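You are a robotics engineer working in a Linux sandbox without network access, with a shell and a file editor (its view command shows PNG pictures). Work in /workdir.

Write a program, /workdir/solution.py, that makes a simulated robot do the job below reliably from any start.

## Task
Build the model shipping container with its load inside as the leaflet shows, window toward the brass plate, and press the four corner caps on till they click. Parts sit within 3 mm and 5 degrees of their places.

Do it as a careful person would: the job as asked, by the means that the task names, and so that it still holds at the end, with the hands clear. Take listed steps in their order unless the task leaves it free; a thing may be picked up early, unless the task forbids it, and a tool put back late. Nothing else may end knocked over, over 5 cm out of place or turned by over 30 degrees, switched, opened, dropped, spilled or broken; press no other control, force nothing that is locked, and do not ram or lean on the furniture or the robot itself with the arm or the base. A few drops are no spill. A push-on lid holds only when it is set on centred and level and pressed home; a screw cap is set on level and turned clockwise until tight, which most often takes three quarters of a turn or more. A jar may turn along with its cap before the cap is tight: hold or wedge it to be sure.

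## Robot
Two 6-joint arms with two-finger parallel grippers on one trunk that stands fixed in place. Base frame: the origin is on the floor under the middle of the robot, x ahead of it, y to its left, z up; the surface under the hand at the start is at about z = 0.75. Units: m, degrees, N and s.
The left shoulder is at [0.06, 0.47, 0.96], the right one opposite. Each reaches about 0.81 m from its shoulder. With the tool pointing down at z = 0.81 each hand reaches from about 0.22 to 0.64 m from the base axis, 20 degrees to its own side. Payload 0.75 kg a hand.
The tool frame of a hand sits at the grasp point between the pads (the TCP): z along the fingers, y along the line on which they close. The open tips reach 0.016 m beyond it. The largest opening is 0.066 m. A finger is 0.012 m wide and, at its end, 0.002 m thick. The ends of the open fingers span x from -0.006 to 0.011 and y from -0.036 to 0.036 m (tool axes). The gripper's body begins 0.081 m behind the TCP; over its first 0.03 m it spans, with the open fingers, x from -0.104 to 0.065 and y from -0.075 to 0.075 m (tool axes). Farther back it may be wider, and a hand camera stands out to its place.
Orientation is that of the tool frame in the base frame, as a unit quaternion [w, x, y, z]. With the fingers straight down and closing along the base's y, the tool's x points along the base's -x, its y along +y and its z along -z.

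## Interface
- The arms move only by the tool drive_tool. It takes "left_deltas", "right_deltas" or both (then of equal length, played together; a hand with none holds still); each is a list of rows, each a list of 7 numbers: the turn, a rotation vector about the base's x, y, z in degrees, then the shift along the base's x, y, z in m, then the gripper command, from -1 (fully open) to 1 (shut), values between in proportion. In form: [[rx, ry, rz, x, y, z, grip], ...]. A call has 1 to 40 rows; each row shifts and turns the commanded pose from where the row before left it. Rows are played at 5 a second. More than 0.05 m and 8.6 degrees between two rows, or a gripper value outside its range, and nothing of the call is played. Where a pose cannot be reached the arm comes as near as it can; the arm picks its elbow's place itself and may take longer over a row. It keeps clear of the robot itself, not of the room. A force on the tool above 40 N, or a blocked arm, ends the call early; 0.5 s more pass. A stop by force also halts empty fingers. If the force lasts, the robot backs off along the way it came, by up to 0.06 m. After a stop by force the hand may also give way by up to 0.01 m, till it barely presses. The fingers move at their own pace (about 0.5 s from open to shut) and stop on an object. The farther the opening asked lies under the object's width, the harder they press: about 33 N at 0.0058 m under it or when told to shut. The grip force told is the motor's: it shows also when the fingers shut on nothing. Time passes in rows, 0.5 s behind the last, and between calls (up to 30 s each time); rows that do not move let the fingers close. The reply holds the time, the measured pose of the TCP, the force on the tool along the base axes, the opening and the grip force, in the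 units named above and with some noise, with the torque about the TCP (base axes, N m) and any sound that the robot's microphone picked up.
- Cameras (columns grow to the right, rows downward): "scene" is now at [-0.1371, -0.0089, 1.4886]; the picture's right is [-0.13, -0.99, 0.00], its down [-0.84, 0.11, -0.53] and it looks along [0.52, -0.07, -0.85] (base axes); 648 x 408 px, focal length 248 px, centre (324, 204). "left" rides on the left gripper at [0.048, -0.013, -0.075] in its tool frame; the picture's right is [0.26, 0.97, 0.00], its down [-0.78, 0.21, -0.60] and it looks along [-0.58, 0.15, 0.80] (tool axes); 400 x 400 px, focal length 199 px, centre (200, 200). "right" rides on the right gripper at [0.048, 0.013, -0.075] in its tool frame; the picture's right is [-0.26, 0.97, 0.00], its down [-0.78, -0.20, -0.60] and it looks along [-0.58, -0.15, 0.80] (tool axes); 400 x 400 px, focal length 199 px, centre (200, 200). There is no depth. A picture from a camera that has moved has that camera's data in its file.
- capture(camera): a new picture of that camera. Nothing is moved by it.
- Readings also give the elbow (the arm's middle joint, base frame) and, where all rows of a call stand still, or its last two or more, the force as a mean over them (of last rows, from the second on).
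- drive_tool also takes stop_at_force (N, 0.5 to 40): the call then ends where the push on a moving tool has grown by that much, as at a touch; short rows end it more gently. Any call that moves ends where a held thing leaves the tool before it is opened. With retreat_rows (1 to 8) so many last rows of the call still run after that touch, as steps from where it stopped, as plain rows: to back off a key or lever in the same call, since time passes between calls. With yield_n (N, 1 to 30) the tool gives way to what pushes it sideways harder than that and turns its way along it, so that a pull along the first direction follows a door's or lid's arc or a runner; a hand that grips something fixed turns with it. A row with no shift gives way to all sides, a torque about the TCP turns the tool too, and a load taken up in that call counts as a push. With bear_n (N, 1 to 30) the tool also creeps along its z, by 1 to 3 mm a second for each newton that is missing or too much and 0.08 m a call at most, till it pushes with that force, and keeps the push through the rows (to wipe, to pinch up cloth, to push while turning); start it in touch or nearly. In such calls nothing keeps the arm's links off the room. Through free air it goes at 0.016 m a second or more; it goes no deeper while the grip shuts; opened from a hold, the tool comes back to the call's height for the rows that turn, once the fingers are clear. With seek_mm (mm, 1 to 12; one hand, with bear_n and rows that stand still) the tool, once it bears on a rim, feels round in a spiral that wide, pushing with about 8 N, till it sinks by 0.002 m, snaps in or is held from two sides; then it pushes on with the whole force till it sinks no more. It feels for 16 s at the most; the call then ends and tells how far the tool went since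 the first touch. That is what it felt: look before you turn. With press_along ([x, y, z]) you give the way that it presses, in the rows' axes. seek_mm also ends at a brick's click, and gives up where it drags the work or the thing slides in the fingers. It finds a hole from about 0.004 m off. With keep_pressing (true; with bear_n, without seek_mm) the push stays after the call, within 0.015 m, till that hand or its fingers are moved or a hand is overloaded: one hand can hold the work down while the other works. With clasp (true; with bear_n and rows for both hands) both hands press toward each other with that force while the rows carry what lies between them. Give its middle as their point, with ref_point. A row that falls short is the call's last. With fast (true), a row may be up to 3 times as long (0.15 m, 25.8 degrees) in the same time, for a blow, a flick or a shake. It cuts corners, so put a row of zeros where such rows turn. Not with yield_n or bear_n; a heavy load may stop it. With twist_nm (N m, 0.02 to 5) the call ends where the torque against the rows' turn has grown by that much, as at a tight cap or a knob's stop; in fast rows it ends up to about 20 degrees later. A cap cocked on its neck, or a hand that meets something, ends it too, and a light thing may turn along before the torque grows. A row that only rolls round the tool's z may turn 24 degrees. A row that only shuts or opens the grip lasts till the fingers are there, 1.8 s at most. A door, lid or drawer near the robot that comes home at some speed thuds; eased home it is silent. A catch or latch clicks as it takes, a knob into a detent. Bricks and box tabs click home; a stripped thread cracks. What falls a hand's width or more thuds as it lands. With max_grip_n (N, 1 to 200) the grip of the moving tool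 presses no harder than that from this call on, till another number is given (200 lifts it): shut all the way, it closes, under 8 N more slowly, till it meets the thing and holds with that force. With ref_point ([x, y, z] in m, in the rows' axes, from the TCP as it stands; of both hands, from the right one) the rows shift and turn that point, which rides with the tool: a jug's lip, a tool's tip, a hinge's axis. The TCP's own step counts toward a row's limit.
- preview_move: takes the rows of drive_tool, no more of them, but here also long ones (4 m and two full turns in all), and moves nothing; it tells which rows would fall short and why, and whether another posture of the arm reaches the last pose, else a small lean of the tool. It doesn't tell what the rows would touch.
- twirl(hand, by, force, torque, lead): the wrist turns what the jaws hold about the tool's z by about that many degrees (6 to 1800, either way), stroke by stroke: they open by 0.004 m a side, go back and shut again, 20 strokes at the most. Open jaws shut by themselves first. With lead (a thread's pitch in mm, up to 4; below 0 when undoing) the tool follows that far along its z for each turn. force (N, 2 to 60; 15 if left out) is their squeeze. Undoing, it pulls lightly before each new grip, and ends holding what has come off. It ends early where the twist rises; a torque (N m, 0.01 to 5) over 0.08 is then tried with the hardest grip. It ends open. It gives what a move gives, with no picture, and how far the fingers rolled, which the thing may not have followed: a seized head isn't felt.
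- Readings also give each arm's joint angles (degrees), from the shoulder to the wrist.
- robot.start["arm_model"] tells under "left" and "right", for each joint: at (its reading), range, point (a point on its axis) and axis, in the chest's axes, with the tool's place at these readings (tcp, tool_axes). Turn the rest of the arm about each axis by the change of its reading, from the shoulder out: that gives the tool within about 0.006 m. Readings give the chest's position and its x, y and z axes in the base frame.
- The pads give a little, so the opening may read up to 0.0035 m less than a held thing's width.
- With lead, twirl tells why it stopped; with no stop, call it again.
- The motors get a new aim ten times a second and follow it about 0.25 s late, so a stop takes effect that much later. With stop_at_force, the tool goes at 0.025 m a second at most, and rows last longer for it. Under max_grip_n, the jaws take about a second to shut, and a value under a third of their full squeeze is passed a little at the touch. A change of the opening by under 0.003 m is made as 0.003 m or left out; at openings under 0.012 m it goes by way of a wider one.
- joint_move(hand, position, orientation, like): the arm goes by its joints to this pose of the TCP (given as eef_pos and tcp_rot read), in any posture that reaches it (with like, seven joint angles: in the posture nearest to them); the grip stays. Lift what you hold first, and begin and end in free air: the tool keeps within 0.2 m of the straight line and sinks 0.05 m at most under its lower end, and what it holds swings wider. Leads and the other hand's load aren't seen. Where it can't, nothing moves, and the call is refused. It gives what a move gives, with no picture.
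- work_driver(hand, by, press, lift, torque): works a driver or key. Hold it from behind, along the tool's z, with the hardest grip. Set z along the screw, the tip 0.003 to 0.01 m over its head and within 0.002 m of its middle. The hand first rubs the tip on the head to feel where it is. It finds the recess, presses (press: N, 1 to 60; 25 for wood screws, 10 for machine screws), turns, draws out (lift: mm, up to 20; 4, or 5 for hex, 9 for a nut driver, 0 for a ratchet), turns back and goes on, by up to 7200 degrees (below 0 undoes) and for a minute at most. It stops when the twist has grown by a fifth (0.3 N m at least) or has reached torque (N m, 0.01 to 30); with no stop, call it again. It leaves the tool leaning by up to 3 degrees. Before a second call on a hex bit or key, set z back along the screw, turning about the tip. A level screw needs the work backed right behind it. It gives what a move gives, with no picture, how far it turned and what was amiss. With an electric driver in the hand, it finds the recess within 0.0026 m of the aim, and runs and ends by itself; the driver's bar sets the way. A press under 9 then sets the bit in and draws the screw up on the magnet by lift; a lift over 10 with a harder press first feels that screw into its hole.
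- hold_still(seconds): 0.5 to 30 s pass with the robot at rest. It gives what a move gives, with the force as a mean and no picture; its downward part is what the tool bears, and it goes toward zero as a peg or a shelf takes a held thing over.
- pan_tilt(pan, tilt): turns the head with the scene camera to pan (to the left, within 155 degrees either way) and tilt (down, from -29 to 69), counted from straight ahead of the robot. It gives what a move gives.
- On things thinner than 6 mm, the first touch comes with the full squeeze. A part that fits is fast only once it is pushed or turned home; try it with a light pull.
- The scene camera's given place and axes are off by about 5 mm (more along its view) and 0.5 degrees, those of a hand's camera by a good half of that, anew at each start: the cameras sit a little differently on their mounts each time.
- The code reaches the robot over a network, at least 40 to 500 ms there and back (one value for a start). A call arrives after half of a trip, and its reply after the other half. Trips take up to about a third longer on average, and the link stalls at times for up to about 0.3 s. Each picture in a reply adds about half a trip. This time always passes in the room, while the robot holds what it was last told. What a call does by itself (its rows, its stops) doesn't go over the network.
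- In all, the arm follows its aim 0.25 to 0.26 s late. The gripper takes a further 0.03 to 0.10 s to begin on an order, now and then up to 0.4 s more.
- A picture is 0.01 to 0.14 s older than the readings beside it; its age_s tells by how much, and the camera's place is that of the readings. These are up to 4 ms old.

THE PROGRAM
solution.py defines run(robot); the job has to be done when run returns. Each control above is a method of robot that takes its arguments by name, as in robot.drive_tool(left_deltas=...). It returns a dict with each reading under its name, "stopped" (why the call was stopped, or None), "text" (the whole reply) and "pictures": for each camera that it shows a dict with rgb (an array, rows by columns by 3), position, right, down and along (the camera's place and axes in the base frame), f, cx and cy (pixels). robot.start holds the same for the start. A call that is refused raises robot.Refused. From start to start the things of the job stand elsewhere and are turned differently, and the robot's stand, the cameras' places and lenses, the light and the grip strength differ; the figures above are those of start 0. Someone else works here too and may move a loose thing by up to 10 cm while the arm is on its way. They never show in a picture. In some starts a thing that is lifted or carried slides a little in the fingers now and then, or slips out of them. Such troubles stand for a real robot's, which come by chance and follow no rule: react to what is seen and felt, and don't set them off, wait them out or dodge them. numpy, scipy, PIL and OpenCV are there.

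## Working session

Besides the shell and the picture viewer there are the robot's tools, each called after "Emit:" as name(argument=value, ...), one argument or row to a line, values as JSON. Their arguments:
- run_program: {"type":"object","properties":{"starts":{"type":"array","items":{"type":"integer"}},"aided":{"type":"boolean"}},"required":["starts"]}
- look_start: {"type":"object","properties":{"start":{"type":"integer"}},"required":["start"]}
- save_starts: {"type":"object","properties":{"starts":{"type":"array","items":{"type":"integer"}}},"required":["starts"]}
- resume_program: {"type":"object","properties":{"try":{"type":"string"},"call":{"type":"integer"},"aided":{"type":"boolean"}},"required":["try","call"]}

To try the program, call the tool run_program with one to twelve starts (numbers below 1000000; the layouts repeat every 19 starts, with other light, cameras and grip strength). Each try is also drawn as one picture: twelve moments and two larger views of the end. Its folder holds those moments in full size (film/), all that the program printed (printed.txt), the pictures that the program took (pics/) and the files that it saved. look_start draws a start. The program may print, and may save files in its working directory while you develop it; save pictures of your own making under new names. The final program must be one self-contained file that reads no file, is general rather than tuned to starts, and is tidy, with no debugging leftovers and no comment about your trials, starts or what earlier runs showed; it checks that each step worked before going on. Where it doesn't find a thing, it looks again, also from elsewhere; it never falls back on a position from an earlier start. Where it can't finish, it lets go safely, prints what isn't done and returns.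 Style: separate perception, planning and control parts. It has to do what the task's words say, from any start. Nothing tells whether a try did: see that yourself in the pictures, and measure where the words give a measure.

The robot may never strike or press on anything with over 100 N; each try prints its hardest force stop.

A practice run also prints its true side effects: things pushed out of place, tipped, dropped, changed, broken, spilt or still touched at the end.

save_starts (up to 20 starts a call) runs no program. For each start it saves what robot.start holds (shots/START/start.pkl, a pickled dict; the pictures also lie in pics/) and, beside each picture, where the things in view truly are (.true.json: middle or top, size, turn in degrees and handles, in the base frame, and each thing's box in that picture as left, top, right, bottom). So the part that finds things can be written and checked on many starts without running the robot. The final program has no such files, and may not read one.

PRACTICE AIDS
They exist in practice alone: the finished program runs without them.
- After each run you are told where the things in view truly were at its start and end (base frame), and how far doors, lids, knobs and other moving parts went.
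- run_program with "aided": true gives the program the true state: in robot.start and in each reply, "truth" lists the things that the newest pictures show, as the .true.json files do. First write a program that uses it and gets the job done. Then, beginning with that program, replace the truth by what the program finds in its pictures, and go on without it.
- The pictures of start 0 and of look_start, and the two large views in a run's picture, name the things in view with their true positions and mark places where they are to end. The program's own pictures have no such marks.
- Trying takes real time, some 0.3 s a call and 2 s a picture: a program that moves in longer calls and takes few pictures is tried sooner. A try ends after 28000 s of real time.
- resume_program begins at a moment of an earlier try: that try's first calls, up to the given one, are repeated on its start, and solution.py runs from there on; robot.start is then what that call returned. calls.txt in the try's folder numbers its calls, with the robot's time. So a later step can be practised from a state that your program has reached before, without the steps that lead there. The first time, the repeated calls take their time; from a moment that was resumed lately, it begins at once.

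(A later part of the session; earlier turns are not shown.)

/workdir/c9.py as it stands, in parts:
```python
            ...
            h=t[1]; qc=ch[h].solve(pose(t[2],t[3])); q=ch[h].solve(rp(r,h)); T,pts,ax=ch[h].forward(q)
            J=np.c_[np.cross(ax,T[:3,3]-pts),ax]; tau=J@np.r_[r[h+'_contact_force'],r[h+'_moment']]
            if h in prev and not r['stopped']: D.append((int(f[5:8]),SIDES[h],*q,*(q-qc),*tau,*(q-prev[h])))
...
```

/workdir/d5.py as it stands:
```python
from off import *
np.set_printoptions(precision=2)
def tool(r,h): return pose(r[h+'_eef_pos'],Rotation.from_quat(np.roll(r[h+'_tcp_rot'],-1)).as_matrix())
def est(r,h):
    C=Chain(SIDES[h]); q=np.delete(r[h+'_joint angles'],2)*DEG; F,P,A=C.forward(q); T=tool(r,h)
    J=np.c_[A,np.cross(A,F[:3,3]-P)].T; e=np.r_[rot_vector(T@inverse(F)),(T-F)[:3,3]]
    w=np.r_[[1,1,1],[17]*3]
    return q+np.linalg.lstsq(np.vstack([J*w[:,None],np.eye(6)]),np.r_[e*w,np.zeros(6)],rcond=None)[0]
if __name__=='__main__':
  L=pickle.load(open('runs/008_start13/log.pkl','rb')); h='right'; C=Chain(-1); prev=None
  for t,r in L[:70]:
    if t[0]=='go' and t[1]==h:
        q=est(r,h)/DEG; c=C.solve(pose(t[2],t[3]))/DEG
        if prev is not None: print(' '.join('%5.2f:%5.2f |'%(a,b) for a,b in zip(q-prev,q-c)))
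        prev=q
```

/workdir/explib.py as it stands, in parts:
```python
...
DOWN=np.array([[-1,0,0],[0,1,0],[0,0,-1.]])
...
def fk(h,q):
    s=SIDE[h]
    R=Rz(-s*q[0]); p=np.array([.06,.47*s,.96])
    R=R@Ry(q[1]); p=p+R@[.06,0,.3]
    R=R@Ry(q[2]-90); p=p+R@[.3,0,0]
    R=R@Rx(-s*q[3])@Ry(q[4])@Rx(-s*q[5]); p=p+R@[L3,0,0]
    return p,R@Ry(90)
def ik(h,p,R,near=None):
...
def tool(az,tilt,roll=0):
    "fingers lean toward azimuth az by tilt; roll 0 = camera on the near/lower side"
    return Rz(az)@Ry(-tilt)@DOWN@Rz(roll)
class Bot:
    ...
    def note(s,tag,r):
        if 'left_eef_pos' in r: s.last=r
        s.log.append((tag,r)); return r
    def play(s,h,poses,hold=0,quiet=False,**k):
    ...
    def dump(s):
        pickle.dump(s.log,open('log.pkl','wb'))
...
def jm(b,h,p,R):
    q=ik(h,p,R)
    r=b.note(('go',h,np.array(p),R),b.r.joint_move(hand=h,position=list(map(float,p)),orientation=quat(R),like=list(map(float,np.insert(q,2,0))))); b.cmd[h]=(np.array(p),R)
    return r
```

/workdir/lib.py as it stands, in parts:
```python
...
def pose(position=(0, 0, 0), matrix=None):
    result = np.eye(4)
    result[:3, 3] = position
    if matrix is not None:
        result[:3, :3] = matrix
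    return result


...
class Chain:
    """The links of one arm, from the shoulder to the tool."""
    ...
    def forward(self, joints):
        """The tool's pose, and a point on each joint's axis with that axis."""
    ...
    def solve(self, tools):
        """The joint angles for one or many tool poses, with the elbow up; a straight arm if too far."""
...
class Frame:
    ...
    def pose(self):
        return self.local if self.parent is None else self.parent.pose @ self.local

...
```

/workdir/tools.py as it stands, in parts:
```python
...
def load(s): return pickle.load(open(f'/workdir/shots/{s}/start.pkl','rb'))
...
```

```bash
cd /workdir && cat explib.py > solution.py && cat >> solution.py <<'EOF'
def run(robot):
    b=Bot(robot); h='right'
    jm(b,'left',[.3,.45,1.05],DOWN)
    mid=np.array([0,1.25,.5,0,0,0]); half=np.array([.2,.85,.4,.22,.2,.22])
    p,R=np.array([.38,-.1,.93]),tool(50,0,0)
    jm(b,h,p,R); c=ik(h,p,R)
    for rows in (1,5):
      for j in (0,1,2,3,4):
        b.note(('mark',j,rows),{})
        d=np.eye(6)[j]
        for step in (half[j]+.3,.3,.3,-2*half[j]-.3,-.3,-.3,half[j]):
            b.play(h,[fk(h,c+d*step*(i+1)/rows) for i in range(rows)],quiet=True); c=c+d*step
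            b.play(h,[],hold=3,quiet=True)
    b.dump()
EOF
```

```text
(no output)
```

Emit:
run_program(
  starts=[0,1],
)

```text
start 0: the program ran to its end; ended at 173 s after 142 calls; force stops 0; side effects: none; picture: runs/011_start0/film.png
truly, at the start (base frame, m): model plinth middle [0.552, -0.051, 0.811], turned -96.0 degrees; model pallet middle [0.372, 0.29, 0.77], turned -28.0 degrees; model pallet middle [0.356, 0.107, 0.766], turned 1.0 degrees; model pallet middle [0.437, -0.262, 0.77], turned -90.0 degrees; model fruit bin middle [0.345, 0.206, 0.778], turned -118.0 degrees; model fruit bin middle [0.437, -0.35, 0.778], turned -90.0 degrees; model marble block middle [0.462, -0.421, 0.785], turned -88.0 degrees; model drum middle [0.376, -0.243, 0.786], turned -4.0 degrees; corner post middle [0.458, 0.358, 0.804], turned -90.0 degrees; corner post middle [0.508, -0.453, 0.804], turned -90.0 degrees; corner post middle [0.458, 0.305, 0.804], turned -90.0 degrees; corner post middle [0.507, -0.383, 0.804], turned -90.0 degrees; long ribbed wall middle [0.607, -0.353, 0.796], turned -90.0 degrees; short ribbed wall middle [0.458, 0.17, 0.796], turned -90.0 degrees; door panel middle [0.507, -0.278, 0.796], turned -90.0 degrees; window panel middle [0.557, -0.353, 0.796], turned -90.0 degrees
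truly, at the end (base frame, m): model plinth middle [0.552, -0.051, 0.811], turned -96.0 degrees; model pallet middle [0.372, 0.29, 0.77], turned -28.0 degrees; model pallet middle [0.356, 0.107, 0.766], turned 1.0 degrees; model pallet middle [0.437, -0.262, 0.77], turned -90.0 degrees; model fruit bin middle [0.345, 0.206, 0.778], turned -118.0 degrees; model fruit bin middle [0.437, -0.35, 0.778], turned -90.0 degrees; model marble block middle [0.462, -0.421, 0.785], turned -88.0 degrees; model drum middle [0.376, -0.243, 0.786], turned -4.0 degrees; corner post middle [0.458, 0.358, 0.804], turned -90.0 degrees; corner post middle [0.508, -0.453, 0.804], turned -90.0 degrees; corner post middle [0.458, 0.305, 0.804], turned -90.0 degrees; corner post middle [0.507, -0.383, 0.804], turned -90.0 degrees; long ribbed wall middle [0.607, -0.353, 0.796], turned -90.0 degrees; short ribbed wall middle [0.458, 0.17, 0.796], turned -90.0 degrees; door panel middle [0.507, -0.278, 0.796], turned -90.0 degrees; window panel middle [0.557, -0.353, 0.796], turned -90.0 degrees

start 1: the program ran to its end; ended at 167 s after 142 calls; force stops 0; side effects: none; picture: runs/011_start1/film.png
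truly, at the start (base frame, m): model plinth middle [0.491, -0.066, 0.811], turned 5.0 degrees; model pallet middle [0.404, 0.358, 0.77], turned 13.0 degrees; model pallet middle [0.352, 0.245, 0.77], turned 51.0 degrees; model pallet middle [0.453, -0.212, 0.768], turned 40.0 degrees; model fruit bin middle [0.307, 0.098, 0.766], turned -20.0 degrees; model fruit bin middle [0.438, -0.346, 0.778], turned -90.0 degrees; model marble block middle [0.438, -0.432, 0.785], turned -90.0 degrees; model drum middle [0.375, -0.279, 0.786], turned 145.0 degrees; corner post middle [0.458, 0.358, 0.804], turned -90.0 degrees; corner post middle [0.508, -0.45, 0.804], turned -90.0 degrees; corner post middle [0.458, 0.305, 0.804], turned -90.0 degrees; corner post middle [0.508, -0.38, 0.804], turned -90.0 degrees; long ribbed wall middle [0.608, -0.35, 0.796], turned -90.0 degrees; short ribbed wall middle [0.458, 0.17, 0.796], turned -90.0 degrees; door panel middle [0.508, -0.275, 0.796], turned -90.0 degrees; window panel middle [0.558, -0.35, 0.796], turned -90.0 degrees
truly, at the end (base frame, m): model plinth middle [0.491, -0.066, 0.811], turned 5.0 degrees; model pallet middle [0.404, 0.358, 0.77], turned 13.0 degrees; model pallet middle [0.352, 0.245, 0.77], turned 51.0 degrees; model pallet middle [0.453, -0.212, 0.768], turned 40.0 degrees; model fruit bin middle [0.307, 0.098, 0.766], turned -20.0 degrees; model fruit bin middle [0.438, -0.346, 0.778], turned -90.0 degrees; model marble block middle [0.438, -0.432, 0.785], turned -90.0 degrees; model drum middle [0.375, -0.279, 0.786], turned 145.0 degrees; corner post middle [0.458, 0.358, 0.804], turned -90.0 degrees; corner post middle [0.508, -0.45, 0.804], turned -90.0 degrees; corner post middle [0.458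, 0.305, 0.804], turned -90.0 degrees; corner post middle [0.508, -0.38, 0.804], turned -90.0 degrees; long ribbed wall middle [0.608, -0.35, 0.796], turned -90.0 degrees; short ribbed wall middle [0.458, 0.17, 0.796], turned -90.0 degrees; door panel middle [0.508, -0.275, 0.796], turned -90.0 degrees; window panel middle [0.558, -0.35, 0.796], turned -90.0 degrees
```

```bash
cd /workdir && cat > d6.py <<'EOF'
from d5 import *
for s in (0,1):
  L=pickle.load(open(f'runs/011_start{s}/log.pkl','rb')); h='right'; C=Chain(-1); prev=None; k=0
  for t,r in L:
    if t[0]=='mark': print('joint',t[1],'rows',t[2]); k=0; J=t[1]
    if t[0]=='go' and t[1]==h:
        q=est(r,h)/DEG; c=C.solve(pose(t[2],t[3]))/DEG; k+=1
        if prev is not None and k%2==1: a=q-prev; first=q
        if prev is not None and k%2==0 and 'J' in dir() and (s==0 or J in (1,2)): print(' '.join('%5.2f%+5.2f:%5.2f |'%x for x in zip(a[:5],q-first,q-c)).replace('-0.00','     ').replace('+0.00','     ').replace(' 0.00','     '))
        prev=q
EOF
python d6.py
```

```text
joint 0 rows 1
 0.25-0.01:-0.16 |  0.14+0.02: 0.54 |  0.19+0.05: 0.14 |      +0.02:-0.03 | -0.55-0.03:-0.04 |
 0.27+0.01:-0.18 |  0.03-0.02: 0.55 |  0.10+0.07: 0.31 |  0.03     : 0.01 | -0.11-0.04:-0.19 |
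 0.36+0.01:-0.11 |  0.04+0.02: 0.61 | -0.01     : 0.30 | -0.12     :-0.11 |  0.01+0.02:-0.16 |
-0.42-0.02: 0.14 | -0.04+0.03: 0.59 |  0.03     : 0.32 | -0.02-0.03:-0.16 |  0.01+0.06:-0.10 |
-0.19-0.01: 0.25 |  0.02     : 0.62 |  0.01+0.02: 0.35 | -0.05     :-0.22 |  0.01     :-0.09 |
-0.28-0.06: 0.21 |  0.01+0.02: 0.64 |  0.01+0.01: 0.37 |      +0.05:-0.17 |      -0.03:-0.13 |
     +0.02: 0.03 |  0.01-0.01: 0.64 |      +0.04: 0.41 |      -0.04:-0.21 | -0.01-0.03:-0.16 |
joint 1 rows 1
-0.05+0.01:-0.01 |  0.80+0.01: 0.30 |  0.04+0.02: 0.46 |  0.29     : 0.08 |  0.08-0.01:-0.10 |
-0.03-0.02:-0.07 |  0.11+0.01: 0.12 | -0.02+0.03: 0.47 | -0.04+0.04: 0.08 |  0.01-0.02:-0.10 |
 0.01-0.01:-0.06 |  0.56+0.03: 0.41 | -0.05-0.04: 0.38 |  0.01     : 0.09 |  0.28+0.02: 0.20 |
 0.04     :-0.03 | -0.32-0.05: 2.04 |      +0.01: 0.40 | -0.11+0.03: 0.01 | -0.09-0.02: 0.09 |
-0.03     :-0.06 | -0.10-0.26: 1.98 |      -0.03: 0.37 |  0.06-0.07:      |  0.13-0.04: 0.17 |
-0.01     :-0.07 | -0.03-0.03: 2.22 | -0.01-0.08: 0.28 |  0.05     : 0.05 |      +0.03: 0.21 |
 0.01     :-0.06 | -0.01-0.04: 1.33 | -0.03+0.03: 0.28 | -0.02     : 0.03 | -0.04-0.03: 0.14 |
joint 2 rows 1
     -0.01:-0.07 |  0.01-0.06: 1.28 |  0.41+0.30: 0.29 |  0.02+0.02: 0.07 | -0.02-0.10: 0.02 |
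 0.02-0.01:-0.06 | -0.05+0.01: 1.24 |  0.08-0.02: 0.05 | -0.04     : 0.02 | -0.02+0.05: 0.05 |
          :-0.06 |  0.01-0.03: 1.22 |  0.46+0.09: 0.30 |  0.04     : 0.06 | -0.03-0.08:-0.06 |
-0.01     :-0.07 | -0.01+0.01: 1.21 | -0.23-0.10: 1.08 | -0.07     :-0.01 | -0.04+0.03:-0.07 |
          :-0.07 |  0.03-0.01: 1.23 | -0.69-0.04: 0.64 | -0.02+0.03:      |  0.25-0.01: 0.17 |
 0.03     :-0.04 | -0.01-0.01: 1.21 | -0.18-0.04: 0.72 |  0.07+0.03: 0.09 |  0.03-0.01: 0.19 |
-0.03-0.01:-0.08 | -0.03-0.04: 1.13 |  0.02+0.09: 0.43 |           : 0.09 | -0.31-0.05:-0.17 |
joint 3 rows 1
 0.03     :-0.06 |  0.03-0.01: 1.15 |      +0.02: 0.45 |  0.26+0.05:-0.13 | -0.07+0.01:-0.22 |
 0.01-0.03:-0.08 | -0.04+0.01: 1.13 |  0.04     : 0.49 |  0.20+0.11:-0.11 | -0.01+0.02:-0.22 |
 0.04     :-0.04 |  0.02-0.03: 1.11 | -0.02+0.05: 0.52 |  0.20     :-0.21 | -0.05-0.02:-0.29 |
-0.02     :-0.06 | -0.01-0.03: 1.07 |  0.02+0.05: 0.59 | -0.10-0.10: 0.34 | -0.03+0.04:-0.28 |
     -0.01:-0.06 |  0.02+0.04: 1.13 | -0.05-0.07: 0.47 | -0.15-0.19: 0.30 |  0.05+0.02:-0.21 |
     -0.01:-0.07 | -0.02-0.02: 1.09 |  0.01-0.01: 0.47 | -0.17-0.10: 0.32 | -0.01+0.03:-0.18 |
          :-0.07 | -0.01     : 1.08 |           : 0.47 |           : 0.10 |  0.01     :-0.18 |
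joint 4 rows 1
 0.02+0.02:-0.03 |  0.02+0.01: 1.11 | -0.01-0.05: 0.42 | -0.10-0.04:-0.05 |  0.64+0.04:      |
-0.01+0.01:-0.03 |  0.01-0.03: 1.09 | -0.02+0.04: 0.43 |           :-0.05 |  0.01-0.02:-0.31 |
-0.01+0.01:-0.04 | -0.05+0.02: 1.06 |  0.05-0.07: 0.41 |  0.02     :-0.03 |  0.26+0.25:-0.10 |
-0.01+0.01:-0.03 |           : 1.06 | -0.01-0.04: 0.36 |      -0.02:-0.05 |      -0.04: 0.56 |
-0.02     :-0.05 | -0.03     : 1.03 | -0.03+0.01: 0.35 |  0.15-0.01: 0.09 | -0.64-0.10: 0.12 |
     +0.01:-0.04 |  0.03     : 1.06 | -0.02-0.01: 0.31 |  0.01     : 0.10 | -0.25     : 0.16 |
          :-0.04 |      -0.01: 1.05 |      +0.05: 0.36 |      +0.01: 0.11 |      -0.21:-0.25 |
joint 0 rows 5
 0.32+0.01:-0.21 | -0.04+0.01: 1.02 |  0.06-0.04: 0.38 | -0.03+0.01: 0.09 |  0.15+0.05:-0.05 |
 0.27+0.12:-0.12 | -0.02+0.01: 1.01 |  0.01-0.01: 0.38 |      -0.19:-0.11 |  0.01+0.03:      |
 0.28+0.01:-0.13 |  0.04-0.03: 1.03 | -0.01+0.04: 0.41 | -0.01     :-0.12 | -0.03-0.04:-0.07 |
-0.46-0.04: 0.06 | -0.03-0.02: 0.98 | -0.02-0.01: 0.38 |  0.05     :-0.07 |  0.28+0.01: 0.23 |
-0.27     : 0.09 |      +0.02: 1.00 |  0.17-0.02: 0.53 | -0.03-0.02:-0.11 | -0.53+0.16:-0.14 |
-0.18+0.01: 0.22 | -0.02-0.02: 0.96 | -0.03-0.03: 0.47 |      -0.02:-0.14 |  0.38-0.03: 0.22 |
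-0.01     : 0.01 |  0.01+0.04: 1.01 | -0.06-0.05: 0.36 |  0.02     :-0.12 |  0.04+0.03: 0.28 |
joint 1 rows 5
-0.03-0.01:-0.03 |  0.29     : 0.16 |  0.03+0.04: 0.42 |  0.12+0.02: 0.02 | -0.49     :-0.22 |
 0.04-0.01:      |  0.40     : 0.26 |      +0.01: 0.44 | -0.02     :-0.01 |           :-0.22 |
-0.04     :-0.04 |  0.19+0.02: 0.17 |  0.02+0.03: 0.49 |  0.10     : 0.09 |  0.01-0.01:-0.21 |
 0.01+0.01:-0.02 | -0.04-0.03: 2.10 | -0.03-0.02: 0.43 | -0.20     :-0.11 |  0.37+0.02: 0.18 |
     +0.01:-0.01 | -0.52-0.04: 1.84 |  0.03+0.01: 0.48 |  0.02-0.02:-0.11 | -0.17-0.01:-0.01 |
-0.01     :-0.02 | -0.10-0.17: 1.87 |      +0.01: 0.49 | -0.01+0.03:-0.09 |  0.22-0.22:      |
 0.01     :-0.01 | -0.04+0.01: 0.99 |      -0.04: 0.45 | -0.02     :-0.11 | -0.08+0.05:-0.03 |
joint 2 rows 5
 0.02+0.02: 0.02 |  0.01-0.01: 0.98 |  0.36+0.05: 0.16 | -0.02-0.04:-0.17 | -0.26+0.03:-0.26 |
-0.02-0.01:-0.01 | -0.02-0.02: 0.95 |  0.43+0.07: 0.36 |           :-0.17 | -0.03-0.03:-0.32 |
          :      |  0.02-0.02: 0.95 |  0.21+0.01: 0.28 | -0.03     :-0.20 |  0.13+0.07:-0.12 |
 0.01-0.02:-0.01 |  0.03     : 0.98 | -0.61-0.04: 0.73 |  0.06+0.04:-0.10 |  0.30-0.02: 0.16 |
 0.02+0.01: 0.02 |  0.01-0.02: 0.96 | -0.37+0.02: 0.68 | -0.01-0.02:-0.13 |  0.01-0.08: 0.09 |
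-0.01+0.01: 0.02 |  0.02-0.01: 0.97 | -0.29-0.03: 0.66 |  0.01-0.02:-0.13 |  0.01     : 0.09 |
-0.01     : 0.02 | -0.01-0.01: 0.95 |  0.08     : 0.33 |           :-0.13 | -0.27+0.01:-0.17 |
joint 3 rows 5
-0.01     : 0.01 |  0.01     : 0.96 | -0.03     : 0.30 |  0.44     :-0.21 |  0.18     : 0.01 |
-0.01+0.01: 0.01 |  0.03-0.01: 0.99 |  0.06+0.01: 0.37 |  0.29     :-0.22 | -0.34     :-0.33 |
 0.02     : 0.03 | -0.03     : 0.96 | -0.01     : 0.36 |  0.40     :-0.12 |  0.33     :      |
-0.01-0.02:      |      +0.01: 0.97 |  0.02+0.01: 0.39 | -0.29-0.09: 0.24 |      +0.02: 0.01 |
-0.01-0.01:-0.01 | -0.03-0.02: 0.93 |  0.01+0.05: 0.44 | -0.28     : 0.25 | -0.03-0.03:-0.05 |
-0.02+0.01:-0.02 |  0.01     : 0.94 |  0.02+0.02: 0.48 | -0.34-0.07: 0.14 | -0.07-0.02:-0.14 |
-0.01     :-0.03 |           : 0.94 |  0.01     : 0.50 |           :-0.09 |           :-0.14 |
joint 4 rows 5
 0.01     :-0.02 |      -0.01: 0.92 | -0.01+0.04: 0.53 | -0.03+0.02:-0.09 |  0.12+0.01:-0.51 |
          :-0.03 | -0.02+0.02: 0.92 |  0.02-0.03: 0.52 | -0.01     :-0.10 |  0.52+0.03:-0.26 |
-0.01     :-0.04 | -0.02     : 0.89 |  0.04+0.03: 0.59 |  0.01     :-0.09 | -0.03     :-0.58 |
-0.03+0.01:-0.06 |           : 0.89 | -0.09-0.08: 0.42 |  0.06     :-0.03 |  0.19+0.04: 0.35 |
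     +0.01:-0.05 |      +0.01: 0.90 | -0.01-0.01: 0.39 | -0.03     :-0.06 | -0.43-0.01: 0.21 |
 0.02-0.01:-0.04 |  0.01+0.01: 0.92 | -0.01-0.01: 0.37 | -0.03     :-0.10 | -0.44     : 0.07 |
-0.01+0.02:-0.04 |      +0.01: 0.93 |  0.01-0.01: 0.38 |  0.05-0.05:-0.10 | -0.08+0.01:-0.19 |
joint 0 rows 1
joint 1 rows 1
 0.02     :-0.15 |  0.98+0.03: 0.58 |  0.02-0.02: 0.30 |  0.02     :-0.01 | -0.09-0.02: 0.20 |
 0.02     :-0.13 |  0.10+0.02: 0.40 | -0.07+0.06: 0.28 |  0.01+0.01: 0.01 | -0.10-0.19:-0.10 |
-0.01+0.01:-0.13 |  0.42+0.02: 0.53 |  0.14     : 0.42 | -0.05     :-0.03 |  0.18+0.02: 0.10 |
          :-0.13 | -0.57-0.03: 1.93 | -0.06-0.01: 0.35 |  0.01+0.03: 0.01 | -0.05-0.01: 0.04 |
 0.01+0.01:-0.11 | -0.08-0.25: 1.91 | -0.01+0.01: 0.35 | -0.01-0.01:-0.02 |  0.46-0.18: 0.31 |
-0.02+0.02:-0.12 | -0.13-0.01: 2.07 | -0.01-0.07: 0.28 |  0.02-0.03:-0.03 |      +0.07: 0.37 |
 0.03+0.01:-0.08 | -0.02+0.01: 1.21 | -0.02-0.01: 0.24 | -0.03     :-0.05 | -0.11-0.01: 0.26 |
joint 2 rows 1
 0.01     :-0.07 | -0.04-0.01: 1.16 |  0.56+0.06: 0.16 | -0.01     :-0.06 | -0.11-0.04: 0.11 |
     +0.01:-0.06 | -0.01-0.03: 1.12 |  0.02+0.07:-0.05 |           :-0.06 |  0.01-0.02: 0.10 |
-0.01     :-0.07 |  0.02-0.01: 1.13 |  0.69+0.02: 0.37 |  0.01     :-0.04 | -0.33+0.01:-0.22 |
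 0.01-0.01:-0.07 | -0.01-0.02: 1.10 | -0.63-0.07: 0.77 |  0.01-0.03:-0.06 |  0.26+0.01: 0.06 |
 0.01+0.01:-0.05 |  0.02+0.01: 1.12 | -0.14-0.05: 0.89 |  0.01     :-0.05 | -0.08+0.04: 0.02 |
     -0.02:-0.07 | -0.04     : 1.09 | -0.48-0.06: 0.64 |  0.01+0.04:      |  0.03+0.04: 0.09 |
 0.01     :-0.06 | -0.01     : 1.07 |           : 0.25 |           : 0.01 | -0.02     : 0.08 |
joint 3 rows 1
joint 4 rows 1
joint 0 rows 5
joint 1 rows 5
     +0.02:-0.05 |  0.53+0.02: 0.30 |  0.01+0.03: 0.40 | -0.02-0.04:-0.05 | -0.18-0.01:-0.18 |
 0.02-0.01:-0.05 |  0.26+0.02: 0.29 |  0.07+0.02: 0.49 | -0.02+0.02:-0.05 | -0.14+0.03:-0.29 |
 0.01     :-0.04 |  0.23+0.02: 0.23 |  0.04+0.01: 0.54 |           :-0.05 |  0.09-0.01:-0.21 |
 0.01+0.01:-0.02 | -0.11-0.03: 2.09 | -0.23-0.01: 0.30 | -0.04-0.02:-0.11 |  0.34-0.02: 0.11 |
 0.01+0.01:      | -0.30-0.13: 1.97 |  0.01-0.02: 0.29 |  0.01-0.02:-0.12 |  0.08-0.04: 0.14 |
-0.02+0.02:      | -0.18-0.07: 2.01 |  0.02+0.03: 0.34 |      +0.01:-0.12 | -0.03+0.05: 0.16 |
-0.02     :-0.03 | -0.01     : 1.15 |  0.03     : 0.37 |  0.22     : 0.10 | -0.35     :-0.19 |
joint 2 rows 5
-0.01-0.01:-0.04 | -0.03     : 1.13 |  0.59+0.04: 0.30 | -0.11     :-0.01 |  0.06     :-0.12 |
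 0.02-0.01:-0.03 | -0.03-0.01: 1.09 |  0.13+0.04: 0.17 |           :-0.01 |  0.04+0.01:-0.08 |
          :-0.03 | -0.01     : 1.08 |  0.40+0.03: 0.29 | -0.01     :-0.03 | -0.14     :-0.21 |
 0.01+0.01:-0.01 | -0.04+0.03: 1.07 | -0.74-0.11: 0.54 | -0.01     :-0.03 |  0.32+0.08: 0.19 |
     +0.01:-0.01 |  0.01-0.02: 1.05 | -0.27-0.01: 0.56 | -0.09-0.02:-0.14 | -0.01-0.03: 0.15 |
     +0.01:      |  0.02-0.01: 1.06 | -0.23-0.04: 0.59 |      -0.02:-0.16 |  0.05+0.01: 0.21 |
 0.01-0.01: 0.01 | -0.01     : 1.05 |      +0.02: 0.21 | -0.02     :-0.18 | -0.10     : 0.11 |
joint 3 rows 5
joint 4 rows 5
```

```bash
cd /workdir && cat explib.py > solution.py && cat >> solution.py <<'EOF'
def run(robot):
    b=Bot(robot); h='right'
    jm(b,'left',[.3,.45,1.05],DOWN)
    mid=np.array([0,1.25,.5,0,0,0]); half=np.array([.2,.85,.4,.22,.2,.22])
    p,R=np.array([.38,-.1,.93]),tool(50,0,0)
    jm(b,h,p,R); c=ik(h,p,R)
    for j in (0,1,2,4):
        b.note(('mark',j,'jm'),{})
        d=np.eye(6)[j]
        for step in (half[j]+.3,.3,.3,-2*half[j]-.3,-.3,-.3,half[j]):
            c=c+d*step; jm(b,h,*fk(h,c))
    for name,size in (('zero',0),('1e-6',1e-6),('5e-5',5e-5),('3e-4',3e-4)):
        b.note(('mark',name,''),{})
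        for i in range(7):
            p,R=b.cmd[h]; b.play(h,[(p+[0,0,size],R),(p,R)]*2,quiet=True)
    b.dump()
EOF
```

```text
(no output)
```

Emit:
run_program(
  starts=[0],
)

```text
start 0: the program ran to its end; ended at 66 s after 58 calls; force stops 0; side effects: none; picture: runs/012_start0/film.png
truly, at the start (base frame, m): model plinth middle [0.552, -0.051, 0.811], turned -96.0 degrees; model pallet middle [0.372, 0.29, 0.77], turned -28.0 degrees; model pallet middle [0.356, 0.107, 0.766], turned 1.0 degrees; model pallet middle [0.437, -0.262, 0.77], turned -90.0 degrees; model fruit bin middle [0.345, 0.206, 0.778], turned -118.0 degrees; model fruit bin middle [0.437, -0.35, 0.778], turned -90.0 degrees; model marble block middle [0.462, -0.421, 0.785], turned -88.0 degrees; model drum middle [0.376, -0.243, 0.786], turned -4.0 degrees; corner post middle [0.458, 0.358, 0.804], turned -90.0 degrees; corner post middle [0.508, -0.453, 0.804], turned -90.0 degrees; corner post middle [0.458, 0.305, 0.804], turned -90.0 degrees; corner post middle [0.507, -0.383, 0.804], turned -90.0 degrees; long ribbed wall middle [0.607, -0.353, 0.796], turned -90.0 degrees; short ribbed wall middle [0.458, 0.17, 0.796], turned -90.0 degrees; door panel middle [0.507, -0.278, 0.796], turned -90.0 degrees; window panel middle [0.557, -0.353, 0.796], turned -90.0 degrees
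truly, at the end (base frame, m): model plinth middle [0.552, -0.051, 0.811], turned -96.0 degrees; model pallet middle [0.372, 0.29, 0.77], turned -28.0 degrees; model pallet middle [0.356, 0.107, 0.766], turned 1.0 degrees; model pallet middle [0.437, -0.262, 0.77], turned -90.0 degrees; model fruit bin middle [0.345, 0.206, 0.778], turned -118.0 degrees; model fruit bin middle [0.437, -0.35, 0.778], turned -90.0 degrees; model marble block middle [0.462, -0.421, 0.785], turned -88.0 degrees; model drum middle [0.376, -0.243, 0.786], turned -4.0 degrees; corner post middle [0.458, 0.358, 0.804], turned -90.0 degrees; corner post middle [0.508, -0.453, 0.804], turned -90.0 degrees; corner post middle [0.458, 0.305, 0.804], turned -90.0 degrees; corner post middle [0.507, -0.383, 0.804], turned -90.0 degrees; long ribbed wall middle [0.607, -0.353, 0.796], turned -90.0 degrees; short ribbed wall middle [0.458, 0.17, 0.796], turned -90.0 degrees; door panel middle [0.507, -0.278, 0.796], turned -90.0 degrees; window panel middle [0.557, -0.353, 0.796], turned -90.0 degrees
```

```bash
cd /workdir && cat > d6.py <<'EOF'
from d5 import *
import sys
L=pickle.load(open(f'runs/{sys.argv[1]}/log.pkl','rb')); h='right'; C=Chain(-1); prev=None
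for t,r in L:
    if t[0]=='mark': print('joint',t[1],'rows',t[2])
    if t[0]=='go' and t[1]==h:
        q=est(r,h)/DEG; c=C.solve(pose(t[2],t[3]))/DEG
        if prev is not None: print(' '.join('%5.2f:%5.2f |'%x for x in zip(q-prev,q-c)).replace('-0.00','     ').replace(' 0.00','     '),round(r['clock']-t0,1))
        prev=q; t0=r['clock']
EOF
python d6.py $(ls runs | tail -1)
```

```text
joint 0 rows jm
 0.13:-0.25 |  0.20: 0.62 |  0.04:-0.18 |      :-0.11 | -0.30: 0.38 | -0.22: 0.19 | 0.9
 0.38:-0.17 |  0.01: 0.64 |  0.47: 0.29 | -0.01:-0.12 | -0.46:-0.08 | -0.12: 0.07 | 0.8
 0.33:-0.14 |      : 0.64 |  0.06: 0.35 |      :-0.11 | -0.10:-0.19 |  0.09: 0.16 | 0.8
-0.37: 0.19 |      : 0.64 |  0.01: 0.36 | -0.02:-0.14 |  0.10:-0.09 | -0.10: 0.05 | 0.8
-0.27: 0.21 | -0.02: 0.62 | -0.01: 0.35 | -0.07:-0.21 | -0.01:-0.10 |      : 0.05 | 0.8
-0.38: 0.13 |  0.01: 0.63 | -0.01: 0.34 |  0.07:-0.14 |  0.02:-0.08 | -0.17:-0.12 | 0.9
 0.01:-0.06 |      : 0.63 |  0.04: 0.38 | -0.02:-0.16 | -0.10:-0.18 |  0.01:-0.11 | 0.8
joint 1 rows jm
-0.01:-0.07 |  0.70: 0.18 |      : 0.38 |  0.03:-0.13 |  0.03:-0.15 | -0.01:-0.12 | 0.8
 0.01:-0.06 |  0.36: 0.23 |  0.01: 0.39 |  0.02:-0.12 |  0.07:-0.07 |      :-0.12 | 0.8
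 0.02:-0.05 |  0.28: 0.21 |      : 0.39 |  0.10:-0.01 | -0.05:-0.13 |      :-0.12 | 0.8
     :-0.04 | -0.03: 2.19 | -0.01: 0.38 |  0.04: 0.03 |  0.18: 0.05 | -0.05:-0.17 | 0.9
 0.01:-0.04 | -0.52: 1.96 |  0.01: 0.39 | -0.10:-0.08 |  0.03: 0.08 |  0.06:-0.11 | 0.8
-0.02:-0.05 | -0.03: 2.23 |      : 0.39 |  0.04:-0.04 |  0.20: 0.28 | -0.01:-0.12 | 0.8
 0.02:-0.04 | -0.01: 1.37 | -0.07: 0.32 | -0.02:-0.05 | -0.10: 0.18 |  0.01:-0.11 | 0.9
joint 2 rows jm
     :-0.04 |      : 1.37 |      :-0.38 |      :-0.05 |      : 0.18 |      :-0.11 | 0.8
 0.01:-0.03 | -0.04: 1.34 |  0.70: 0.03 | -0.03:-0.08 | -0.21:-0.03 |  0.01:-0.10 | 0.8
-0.02:-0.05 | -0.01: 1.33 |  0.23:-0.05 |  0.04:-0.05 |  0.01:-0.02 | -0.02:-0.12 | 0.8
 0.02:-0.03 |  0.01: 1.34 | -0.28: 0.77 |  0.09: 0.04 |  0.05: 0.03 |      :-0.12 | 0.9
-0.02:-0.05 | -0.05: 1.29 | -0.16: 0.91 | -0.03: 0.01 | -0.03: 0.01 | -0.01:-0.13 | 0.8
 0.01:-0.04 |  0.02: 1.31 | -0.61: 0.60 | -0.04:-0.02 |  0.10: 0.11 |  0.01:-0.12 | 0.8
-0.01:-0.05 | -0.03: 1.28 |  0.07: 0.26 |  0.02:      | -0.20:-0.10 | -0.01:-0.13 | 0.8
joint 4 rows jm
 0.01:-0.05 |  0.01: 1.29 | -0.01: 0.25 |      :      |  0.19:-0.41 |      :-0.12 | 0.8
-0.01:-0.06 | -0.03: 1.25 |  0.03: 0.28 |  0.01:      |  0.69:-0.02 | -0.01:-0.13 | 0.9
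 0.01:-0.05 | -0.03: 1.22 |  0.04: 0.32 | -0.02:-0.02 |  0.15:-0.17 |  0.01:-0.12 | 0.8
-0.01:-0.05 |  0.01: 1.23 | -0.01: 0.31 |  0.02:      |  0.10: 0.62 | -0.01:-0.13 | 0.8
     :-0.06 |  0.05: 1.28 | -0.10: 0.22 |  0.12: 0.12 | -0.34: 0.58 | -0.07:-0.19 | 0.8
 0.02:-0.03 | -0.03: 1.25 |  0.05: 0.27 | -0.06: 0.06 | -0.80: 0.08 | -0.03:-0.23 | 0.8
 0.02:-0.01 |      : 1.25 |      : 0.27 | -0.06:-0.01 | -0.08:-0.21 |  0.02:-0.21 | 0.8
joint zero rows 
 0.01:      | -0.04: 1.21 |  0.06: 0.33 |      :-0.01 | -0.02:-0.22 |      :-0.20 | 1.5
-0.01:-0.01 | -0.01: 1.20 |  0.03: 0.37 |      :-0.01 | -0.02:-0.24 |      :-0.20 | 1.4
     :-0.01 | -0.05: 1.15 |  0.09: 0.45 |      :-0.01 | -0.07:-0.31 |      :-0.20 | 1.4
     :      | -0.01: 1.14 |  0.02: 0.47 | -0.01:-0.01 |  0.01:-0.30 | -0.02:-0.23 | 1.4
 0.01:      | -0.01: 1.13 |  0.01: 0.48 |      :-0.01 |      :-0.29 |      :-0.22 | 1.4
-0.01:      | -0.02: 1.11 |  0.04: 0.53 |      :-0.01 | -0.03:-0.32 |      :-0.23 | 1.4
 0.01:      | -0.02: 1.09 |  0.01: 0.53 |      :-0.01 |  0.01:-0.31 |      :-0.22 | 1.4
joint 1e-6 rows 
-0.01:      | -0.02: 1.07 |  0.03: 0.56 |      :-0.01 | -0.01:-0.32 |      :-0.22 | 1.4
     :      |      : 1.07 |      : 0.56 |      :-0.01 |      :-0.32 |      :-0.22 | 1.4
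     :-0.01 | -0.03: 1.05 | -0.02: 0.54 |  0.04: 0.03 |  0.44: 0.12 | -0.01:-0.23 | 1.4
     :-0.01 | -0.01: 1.04 | -0.05: 0.49 | -0.02:      |  0.01: 0.13 |      :-0.23 | 1.4
     :-0.01 | -0.01: 1.03 | -0.03: 0.46 |      :      |      : 0.13 |      :-0.23 | 1.4
-0.01:-0.02 |  0.05: 1.08 | -0.12: 0.34 |      :      |  0.06: 0.19 |      :-0.23 | 1.5
-0.01:-0.03 | -0.03: 1.06 |      : 0.34 |  0.02: 0.02 | -0.04: 0.15 | -0.01:-0.24 | 1.4
joint 5e-5 rows 
     :-0.03 | -0.01: 1.05 | -0.03: 0.31 |      : 0.02 |      : 0.15 |      :-0.24 | 1.4
     :-0.03 |  0.01: 1.06 | -0.03: 0.28 |      : 0.02 |  0.04: 0.19 |      :-0.24 | 1.4
     :-0.03 | -0.01: 1.05 |      : 0.27 |      : 0.02 |  0.01: 0.20 |      :-0.24 | 1.4
     :-0.03 |      : 1.05 | -0.03: 0.25 |      : 0.02 |      : 0.19 |      :-0.24 | 1.4
 0.01:-0.02 | -0.01: 1.04 | -0.02: 0.23 | -0.02:      |  0.02: 0.21 |  0.01:-0.24 | 1.4
-0.01:-0.03 |      : 1.04 | -0.03: 0.21 |  0.02: 0.02 |      : 0.20 |  0.07:-0.17 | 1.4
     :-0.03 |      : 1.04 |      : 0.21 |      : 0.02 |      : 0.20 |      :-0.17 | 1.4
joint 3e-4 rows 
 0.01:-0.02 |      : 1.04 |      : 0.21 |  0.01: 0.03 |      : 0.20 |  0.01:-0.16 | 1.4
     :-0.02 |      : 1.04 |      : 0.21 |      : 0.03 |      : 0.20 |      :-0.16 | 1.4
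-0.01:-0.03 | -0.01: 1.04 |  0.01: 0.22 |  0.02: 0.05 | -0.01: 0.19 | -0.08:-0.24 | 1.5
     :-0.02 |      : 1.03 |  0.03: 0.24 |      : 0.05 |      : 0.19 |      :-0.24 | 1.4
     :-0.02 | -0.02: 1.01 |  0.03: 0.27 |      : 0.05 | -0.03: 0.16 |      :-0.24 | 1.4
     :-0.02 | -0.01: 1.00 |      : 0.27 |      : 0.05 |  0.01: 0.17 |      :-0.24 | 1.4
     :-0.03 |  0.04: 1.05 | -0.09: 0.18 |      : 0.05 |  0.07: 0.24 |      :-0.24 | 1.4
```

```bash
cd /workdir && cat > d7.py <<'EOF'
from d5 import *
import sys
def torque(r,h):
    C=Chain(SIDES[h]); F,P,A=C.forward(est(r,h)); J=np.c_[A,np.cross(A,F[:3,3]-P)]
    return J@np.r_[r[h+'_moment'],r[h+'_contact_force']]
if __name__=='__main__':
  L=pickle.load(open(f'runs/{sys.argv[1]}/log.pkl','rb')); h='right'; C=Chain(-1); prev=None
  for t,r in L:
    if t[0]=='mark': print('joint',t[1],'rows',t[2])
    if t[0]=='go' and t[1]==h:
        q=est(r,h)/DEG; c=C.solve(pose(t[2],t[3]))/DEG; tau=torque(r,h)
        if prev is not None: print(' '.join('%5.2f:%5.2f %5.2f|'%x for x in list(zip(q-prev,q-c,tau))[:5]).replace('-0.00','     ').replace(' 0.00','     '))
        prev=q
EOF
python d7.py 012_start0 | head -52
```

```text
joint 0 rows jm
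 0.13:-0.25 -0.38|  0.20: 0.62 -0.31|  0.04:-0.18 -0.05|      :-0.11 -0.16| -0.30: 0.38  0.09|
 0.38:-0.17  0.11|  0.01: 0.64 -0.19|  0.47: 0.29 -0.68| -0.01:-0.12  0.03| -0.46:-0.08 -0.39|
 0.33:-0.14  0.36|      : 0.64 -0.10|  0.06: 0.35 -0.20|      :-0.11  0.09| -0.10:-0.19 -0.06|
-0.37: 0.19  0.21|      : 0.64  0.15|  0.01: 0.36  0.82| -0.02:-0.14  0.14|  0.10:-0.09  0.51|
-0.27: 0.21  0.22| -0.02: 0.62 -0.05| -0.01: 0.35 -0.30| -0.07:-0.21  0.10| -0.01:-0.10 -0.16|
-0.38: 0.13 -0.17|  0.01: 0.63 -0.38| -0.01: 0.34 -0.36|  0.07:-0.14 -0.07|  0.02:-0.08 -0.05|
 0.01:-0.06 -0.34|      : 0.63 -0.39|  0.04: 0.38 -0.66| -0.02:-0.16 -0.16| -0.10:-0.18 -0.26|
joint 1 rows jm
-0.01:-0.07  0.20|  0.70: 0.18 -0.32|      : 0.38 -0.05|  0.03:-0.13  0.05|  0.03:-0.15  0.11|
 0.01:-0.06 -0.10|  0.36: 0.23 -0.09|  0.01: 0.39 -0.11|  0.02:-0.12 -0.04|  0.07:-0.07  0.04|
 0.02:-0.05 -0.18|  0.28: 0.21 -0.61|      : 0.39  0.02|  0.10:-0.01 -0.10| -0.05:-0.13  0.35|
     :-0.04  0.11| -0.03: 2.19  0.71| -0.01: 0.38 -0.03|  0.04: 0.03  0.07|  0.18: 0.05 -0.43|
 0.01:-0.04  0.08| -0.52: 1.96 -0.12|  0.01: 0.39 -0.80| -0.10:-0.08  0.02|  0.03: 0.08 -0.55|
-0.02:-0.05 -0.34| -0.03: 2.23  0.84|      : 0.39  0.25|  0.04:-0.04 -0.16|  0.20: 0.28 -0.27|
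 0.02:-0.04  0.24| -0.01: 1.37  0.48| -0.07: 0.32  0.81| -0.02:-0.05  0.12| -0.10: 0.18  0.35|
joint 2 rows jm
     :-0.04 -0.14|      : 1.37  0.04|      :-0.38 -0.67|      :-0.05 -0.06|      : 0.18 -0.59|
 0.01:-0.03 -0.16| -0.04: 1.34  0.10|  0.70: 0.03 -0.38| -0.03:-0.08 -0.10| -0.21:-0.03 -0.40|
-0.02:-0.05 -0.37| -0.01: 1.33 -0.21|  0.23:-0.05 -0.64|  0.04:-0.05 -0.18|  0.01:-0.02 -0.39|
 0.02:-0.03  0.25|  0.01: 1.34  0.73| -0.28: 0.77  1.31|  0.09: 0.04  0.05|  0.05: 0.03  0.69|
-0.02:-0.05  0.04| -0.05: 1.29  0.26| -0.16: 0.91 -0.08| -0.03: 0.01  0.07| -0.03: 0.01 -0.11|
 0.01:-0.04 -0.05|  0.02: 1.31  0.72| -0.61: 0.60  0.86| -0.04:-0.02      |  0.10: 0.11  0.25|
-0.01:-0.05  0.21| -0.03: 1.28 -0.15|  0.07: 0.26 -1.11|  0.02:       0.11| -0.20:-0.10 -0.77|
joint 4 rows jm
 0.01:-0.05 -0.05|  0.01: 1.29  0.37| -0.01: 0.25 -0.41|      :      -0.03|  0.19:-0.41 -0.56|
-0.01:-0.06  0.31| -0.03: 1.25  0.49|  0.03: 0.28  0.30|  0.01:       0.19|  0.69:-0.02 -0.07|
 0.01:-0.05      | -0.03: 1.22  0.07|  0.04: 0.32 -0.34| -0.02:-0.02 -0.03|  0.15:-0.17 -0.35|
-0.01:-0.05  0.26|  0.01: 1.23  0.11| -0.01: 0.31  0.24|  0.02:       0.15|  0.10: 0.62  0.20|
     :-0.06 -0.29|  0.05: 1.28 -0.34| -0.10: 0.22 -0.13|  0.12: 0.12 -0.16| -0.34: 0.58  0.12|
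 0.02:-0.03  0.27| -0.03: 1.25 -0.21|  0.05: 0.27 -0.80| -0.06: 0.06  0.12| -0.80: 0.08 -0.47|
 0.02:-0.01  0.03|      : 1.25 -0.71|      : 0.27 -1.35| -0.06:-0.01  0.04| -0.08:-0.21 -0.68|
joint zero rows 
 0.01:           | -0.04: 1.21 -0.34|  0.06: 0.33 -1.10|      :-0.01  0.03| -0.02:-0.22 -0.64|
-0.01:-0.01 -0.25| -0.01: 1.20 -0.32|  0.03: 0.37 -1.13|      :-0.01 -0.08| -0.02:-0.24 -0.69|
     :-0.01 -0.21| -0.05: 1.15 -0.29|  0.09: 0.45 -1.05|      :-0.01 -0.01| -0.07:-0.31 -0.64|
     :      -0.05| -0.01: 1.14 -0.08|  0.02: 0.47 -0.88| -0.01:-0.01  0.03|  0.01:-0.30 -0.63|
 0.01:      -0.14| -0.01: 1.13 -0.40|  0.01: 0.48 -1.04|      :-0.01  0.02|      :-0.29 -0.59|
-0.01:      -0.77| -0.02: 1.11  0.28|  0.04: 0.53 -0.32|      :-0.01 -0.30| -0.03:-0.32 -0.34|
 0.01:       0.27| -0.02: 1.09  0.30|  0.01: 0.53 -0.32|      :-0.01  0.14|  0.01:-0.31 -0.34|
joint 1e-6 rows 
-0.01:       0.15| -0.02: 1.07  0.08|  0.03: 0.56 -0.49|      :-0.01  0.12| -0.01:-0.32 -0.41|
     :      -0.22|      : 1.07  0.15|      : 0.56 -0.24|      :-0.01 -0.04|      :-0.32 -0.22|
     :-0.01 -0.33| -0.03: 1.05  0.64| -0.02: 0.54  1.22|  0.04: 0.03 -0.17|  0.44: 0.12  0.58|
     :-0.01 -0.13| -0.01: 1.04  0.26| -0.05: 0.49  0.54| -0.02:      -0.08|  0.01: 0.13  0.24|
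     :-0.01 -0.49| -0.01: 1.03  0.40| -0.03: 0.46  0.68|      :      -0.21|      : 0.13  0.27|
-0.01:-0.02 -0.01|  0.05: 1.08  0.72| -0.12: 0.34  0.91|      :      -0.01|  0.06: 0.19  0.32|
-0.01:-0.03 -0.22| -0.03: 1.06  0.20|      : 0.34  0.65|  0.02: 0.02 -0.09| -0.04: 0.15  0.37|
joint 5e-5 rows 
     :-0.03 -0.29| -0.01: 1.05  0.15| -0.03: 0.31  0.53|      : 0.02 -0.13|      : 0.15  0.31|
     :-0.03 -0.23|  0.01: 1.06  0.20| -0.03: 0.28  0.27|      : 0.02 -0.10|  0.04: 0.19  0.07|
     :-0.03 -0.07| -0.01: 1.05  0.65|      : 0.27  0.93|      : 0.02 -0.04|  0.01: 0.20  0.42|
```

```bash
cd /workdir && cat explib.py > solution.py && cat >> solution.py <<'EOF'
def run(robot):
    b=Bot(robot); h='right'
    jm(b,'left',[.3,.45,1.05],DOWN)
    p,R=np.array([.38,-.1,.93]),tool(50,0,0)
    jm(b,h,p,R); c=ik(h,p,R)
    for size in (.004,.02,.1):
        b.note(('mark',size,'all'),{})
        for i in range(8):
            c=c+size*(1 if i%2 else -1); b.play(h,[fk(h,c)],quiet=True)
    b.note(('mark','ramp4',''),{})
    for sg in (1,-1):
      for i in range(12):
        c=c+np.array([.001,.001,.001,.001,.1*sg,.001]); b.play(h,[fk(h,c)],quiet=True)
    b.dump()
EOF
```

```text
(no output)
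```

Emit:
run_program(
  starts=[0],
)

```text
start 0: the program ran to its end; ended at 42 s after 50 calls; force stops 0; side effects: none; picture: runs/013_start0/film.png
truly, at the start (base frame, m): model plinth middle [0.552, -0.051, 0.811], turned -96.0 degrees; model pallet middle [0.372, 0.29, 0.77], turned -28.0 degrees; model pallet middle [0.356, 0.107, 0.766], turned 1.0 degrees; model pallet middle [0.437, -0.262, 0.77], turned -90.0 degrees; model fruit bin middle [0.345, 0.206, 0.778], turned -118.0 degrees; model fruit bin middle [0.437, -0.35, 0.778], turned -90.0 degrees; model marble block middle [0.462, -0.421, 0.785], turned -88.0 degrees; model drum middle [0.376, -0.243, 0.786], turned -4.0 degrees; corner post middle [0.458, 0.358, 0.804], turned -90.0 degrees; corner post middle [0.508, -0.453, 0.804], turned -90.0 degrees; corner post middle [0.458, 0.305, 0.804], turned -90.0 degrees; corner post middle [0.507, -0.383, 0.804], turned -90.0 degrees; long ribbed wall middle [0.607, -0.353, 0.796], turned -90.0 degrees; short ribbed wall middle [0.458, 0.17, 0.796], turned -90.0 degrees; door panel middle [0.507, -0.278, 0.796], turned -90.0 degrees; window panel middle [0.557, -0.353, 0.796], turned -90.0 degrees
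truly, at the end (base frame, m): model plinth middle [0.552, -0.051, 0.811], turned -96.0 degrees; model pallet middle [0.372, 0.29, 0.77], turned -28.0 degrees; model pallet middle [0.356, 0.107, 0.766], turned 1.0 degrees; model pallet middle [0.437, -0.262, 0.77], turned -90.0 degrees; model fruit bin middle [0.345, 0.206, 0.778], turned -118.0 degrees; model fruit bin middle [0.437, -0.35, 0.778], turned -90.0 degrees; model marble block middle [0.462, -0.421, 0.785], turned -88.0 degrees; model drum middle [0.376, -0.243, 0.786], turned -4.0 degrees; corner post middle [0.458, 0.358, 0.804], turned -90.0 degrees; corner post middle [0.508, -0.453, 0.804], turned -90.0 degrees; corner post middle [0.458, 0.305, 0.804], turned -90.0 degrees; corner post middle [0.507, -0.383, 0.804], turned -90.0 degrees; long ribbed wall middle [0.607, -0.353, 0.796], turned -90.0 degrees; short ribbed wall middle [0.458, 0.17, 0.796], turned -90.0 degrees; door panel middle [0.507, -0.278, 0.796], turned -90.0 degrees; window panel middle [0.557, -0.353, 0.796], turned -90.0 degrees
```

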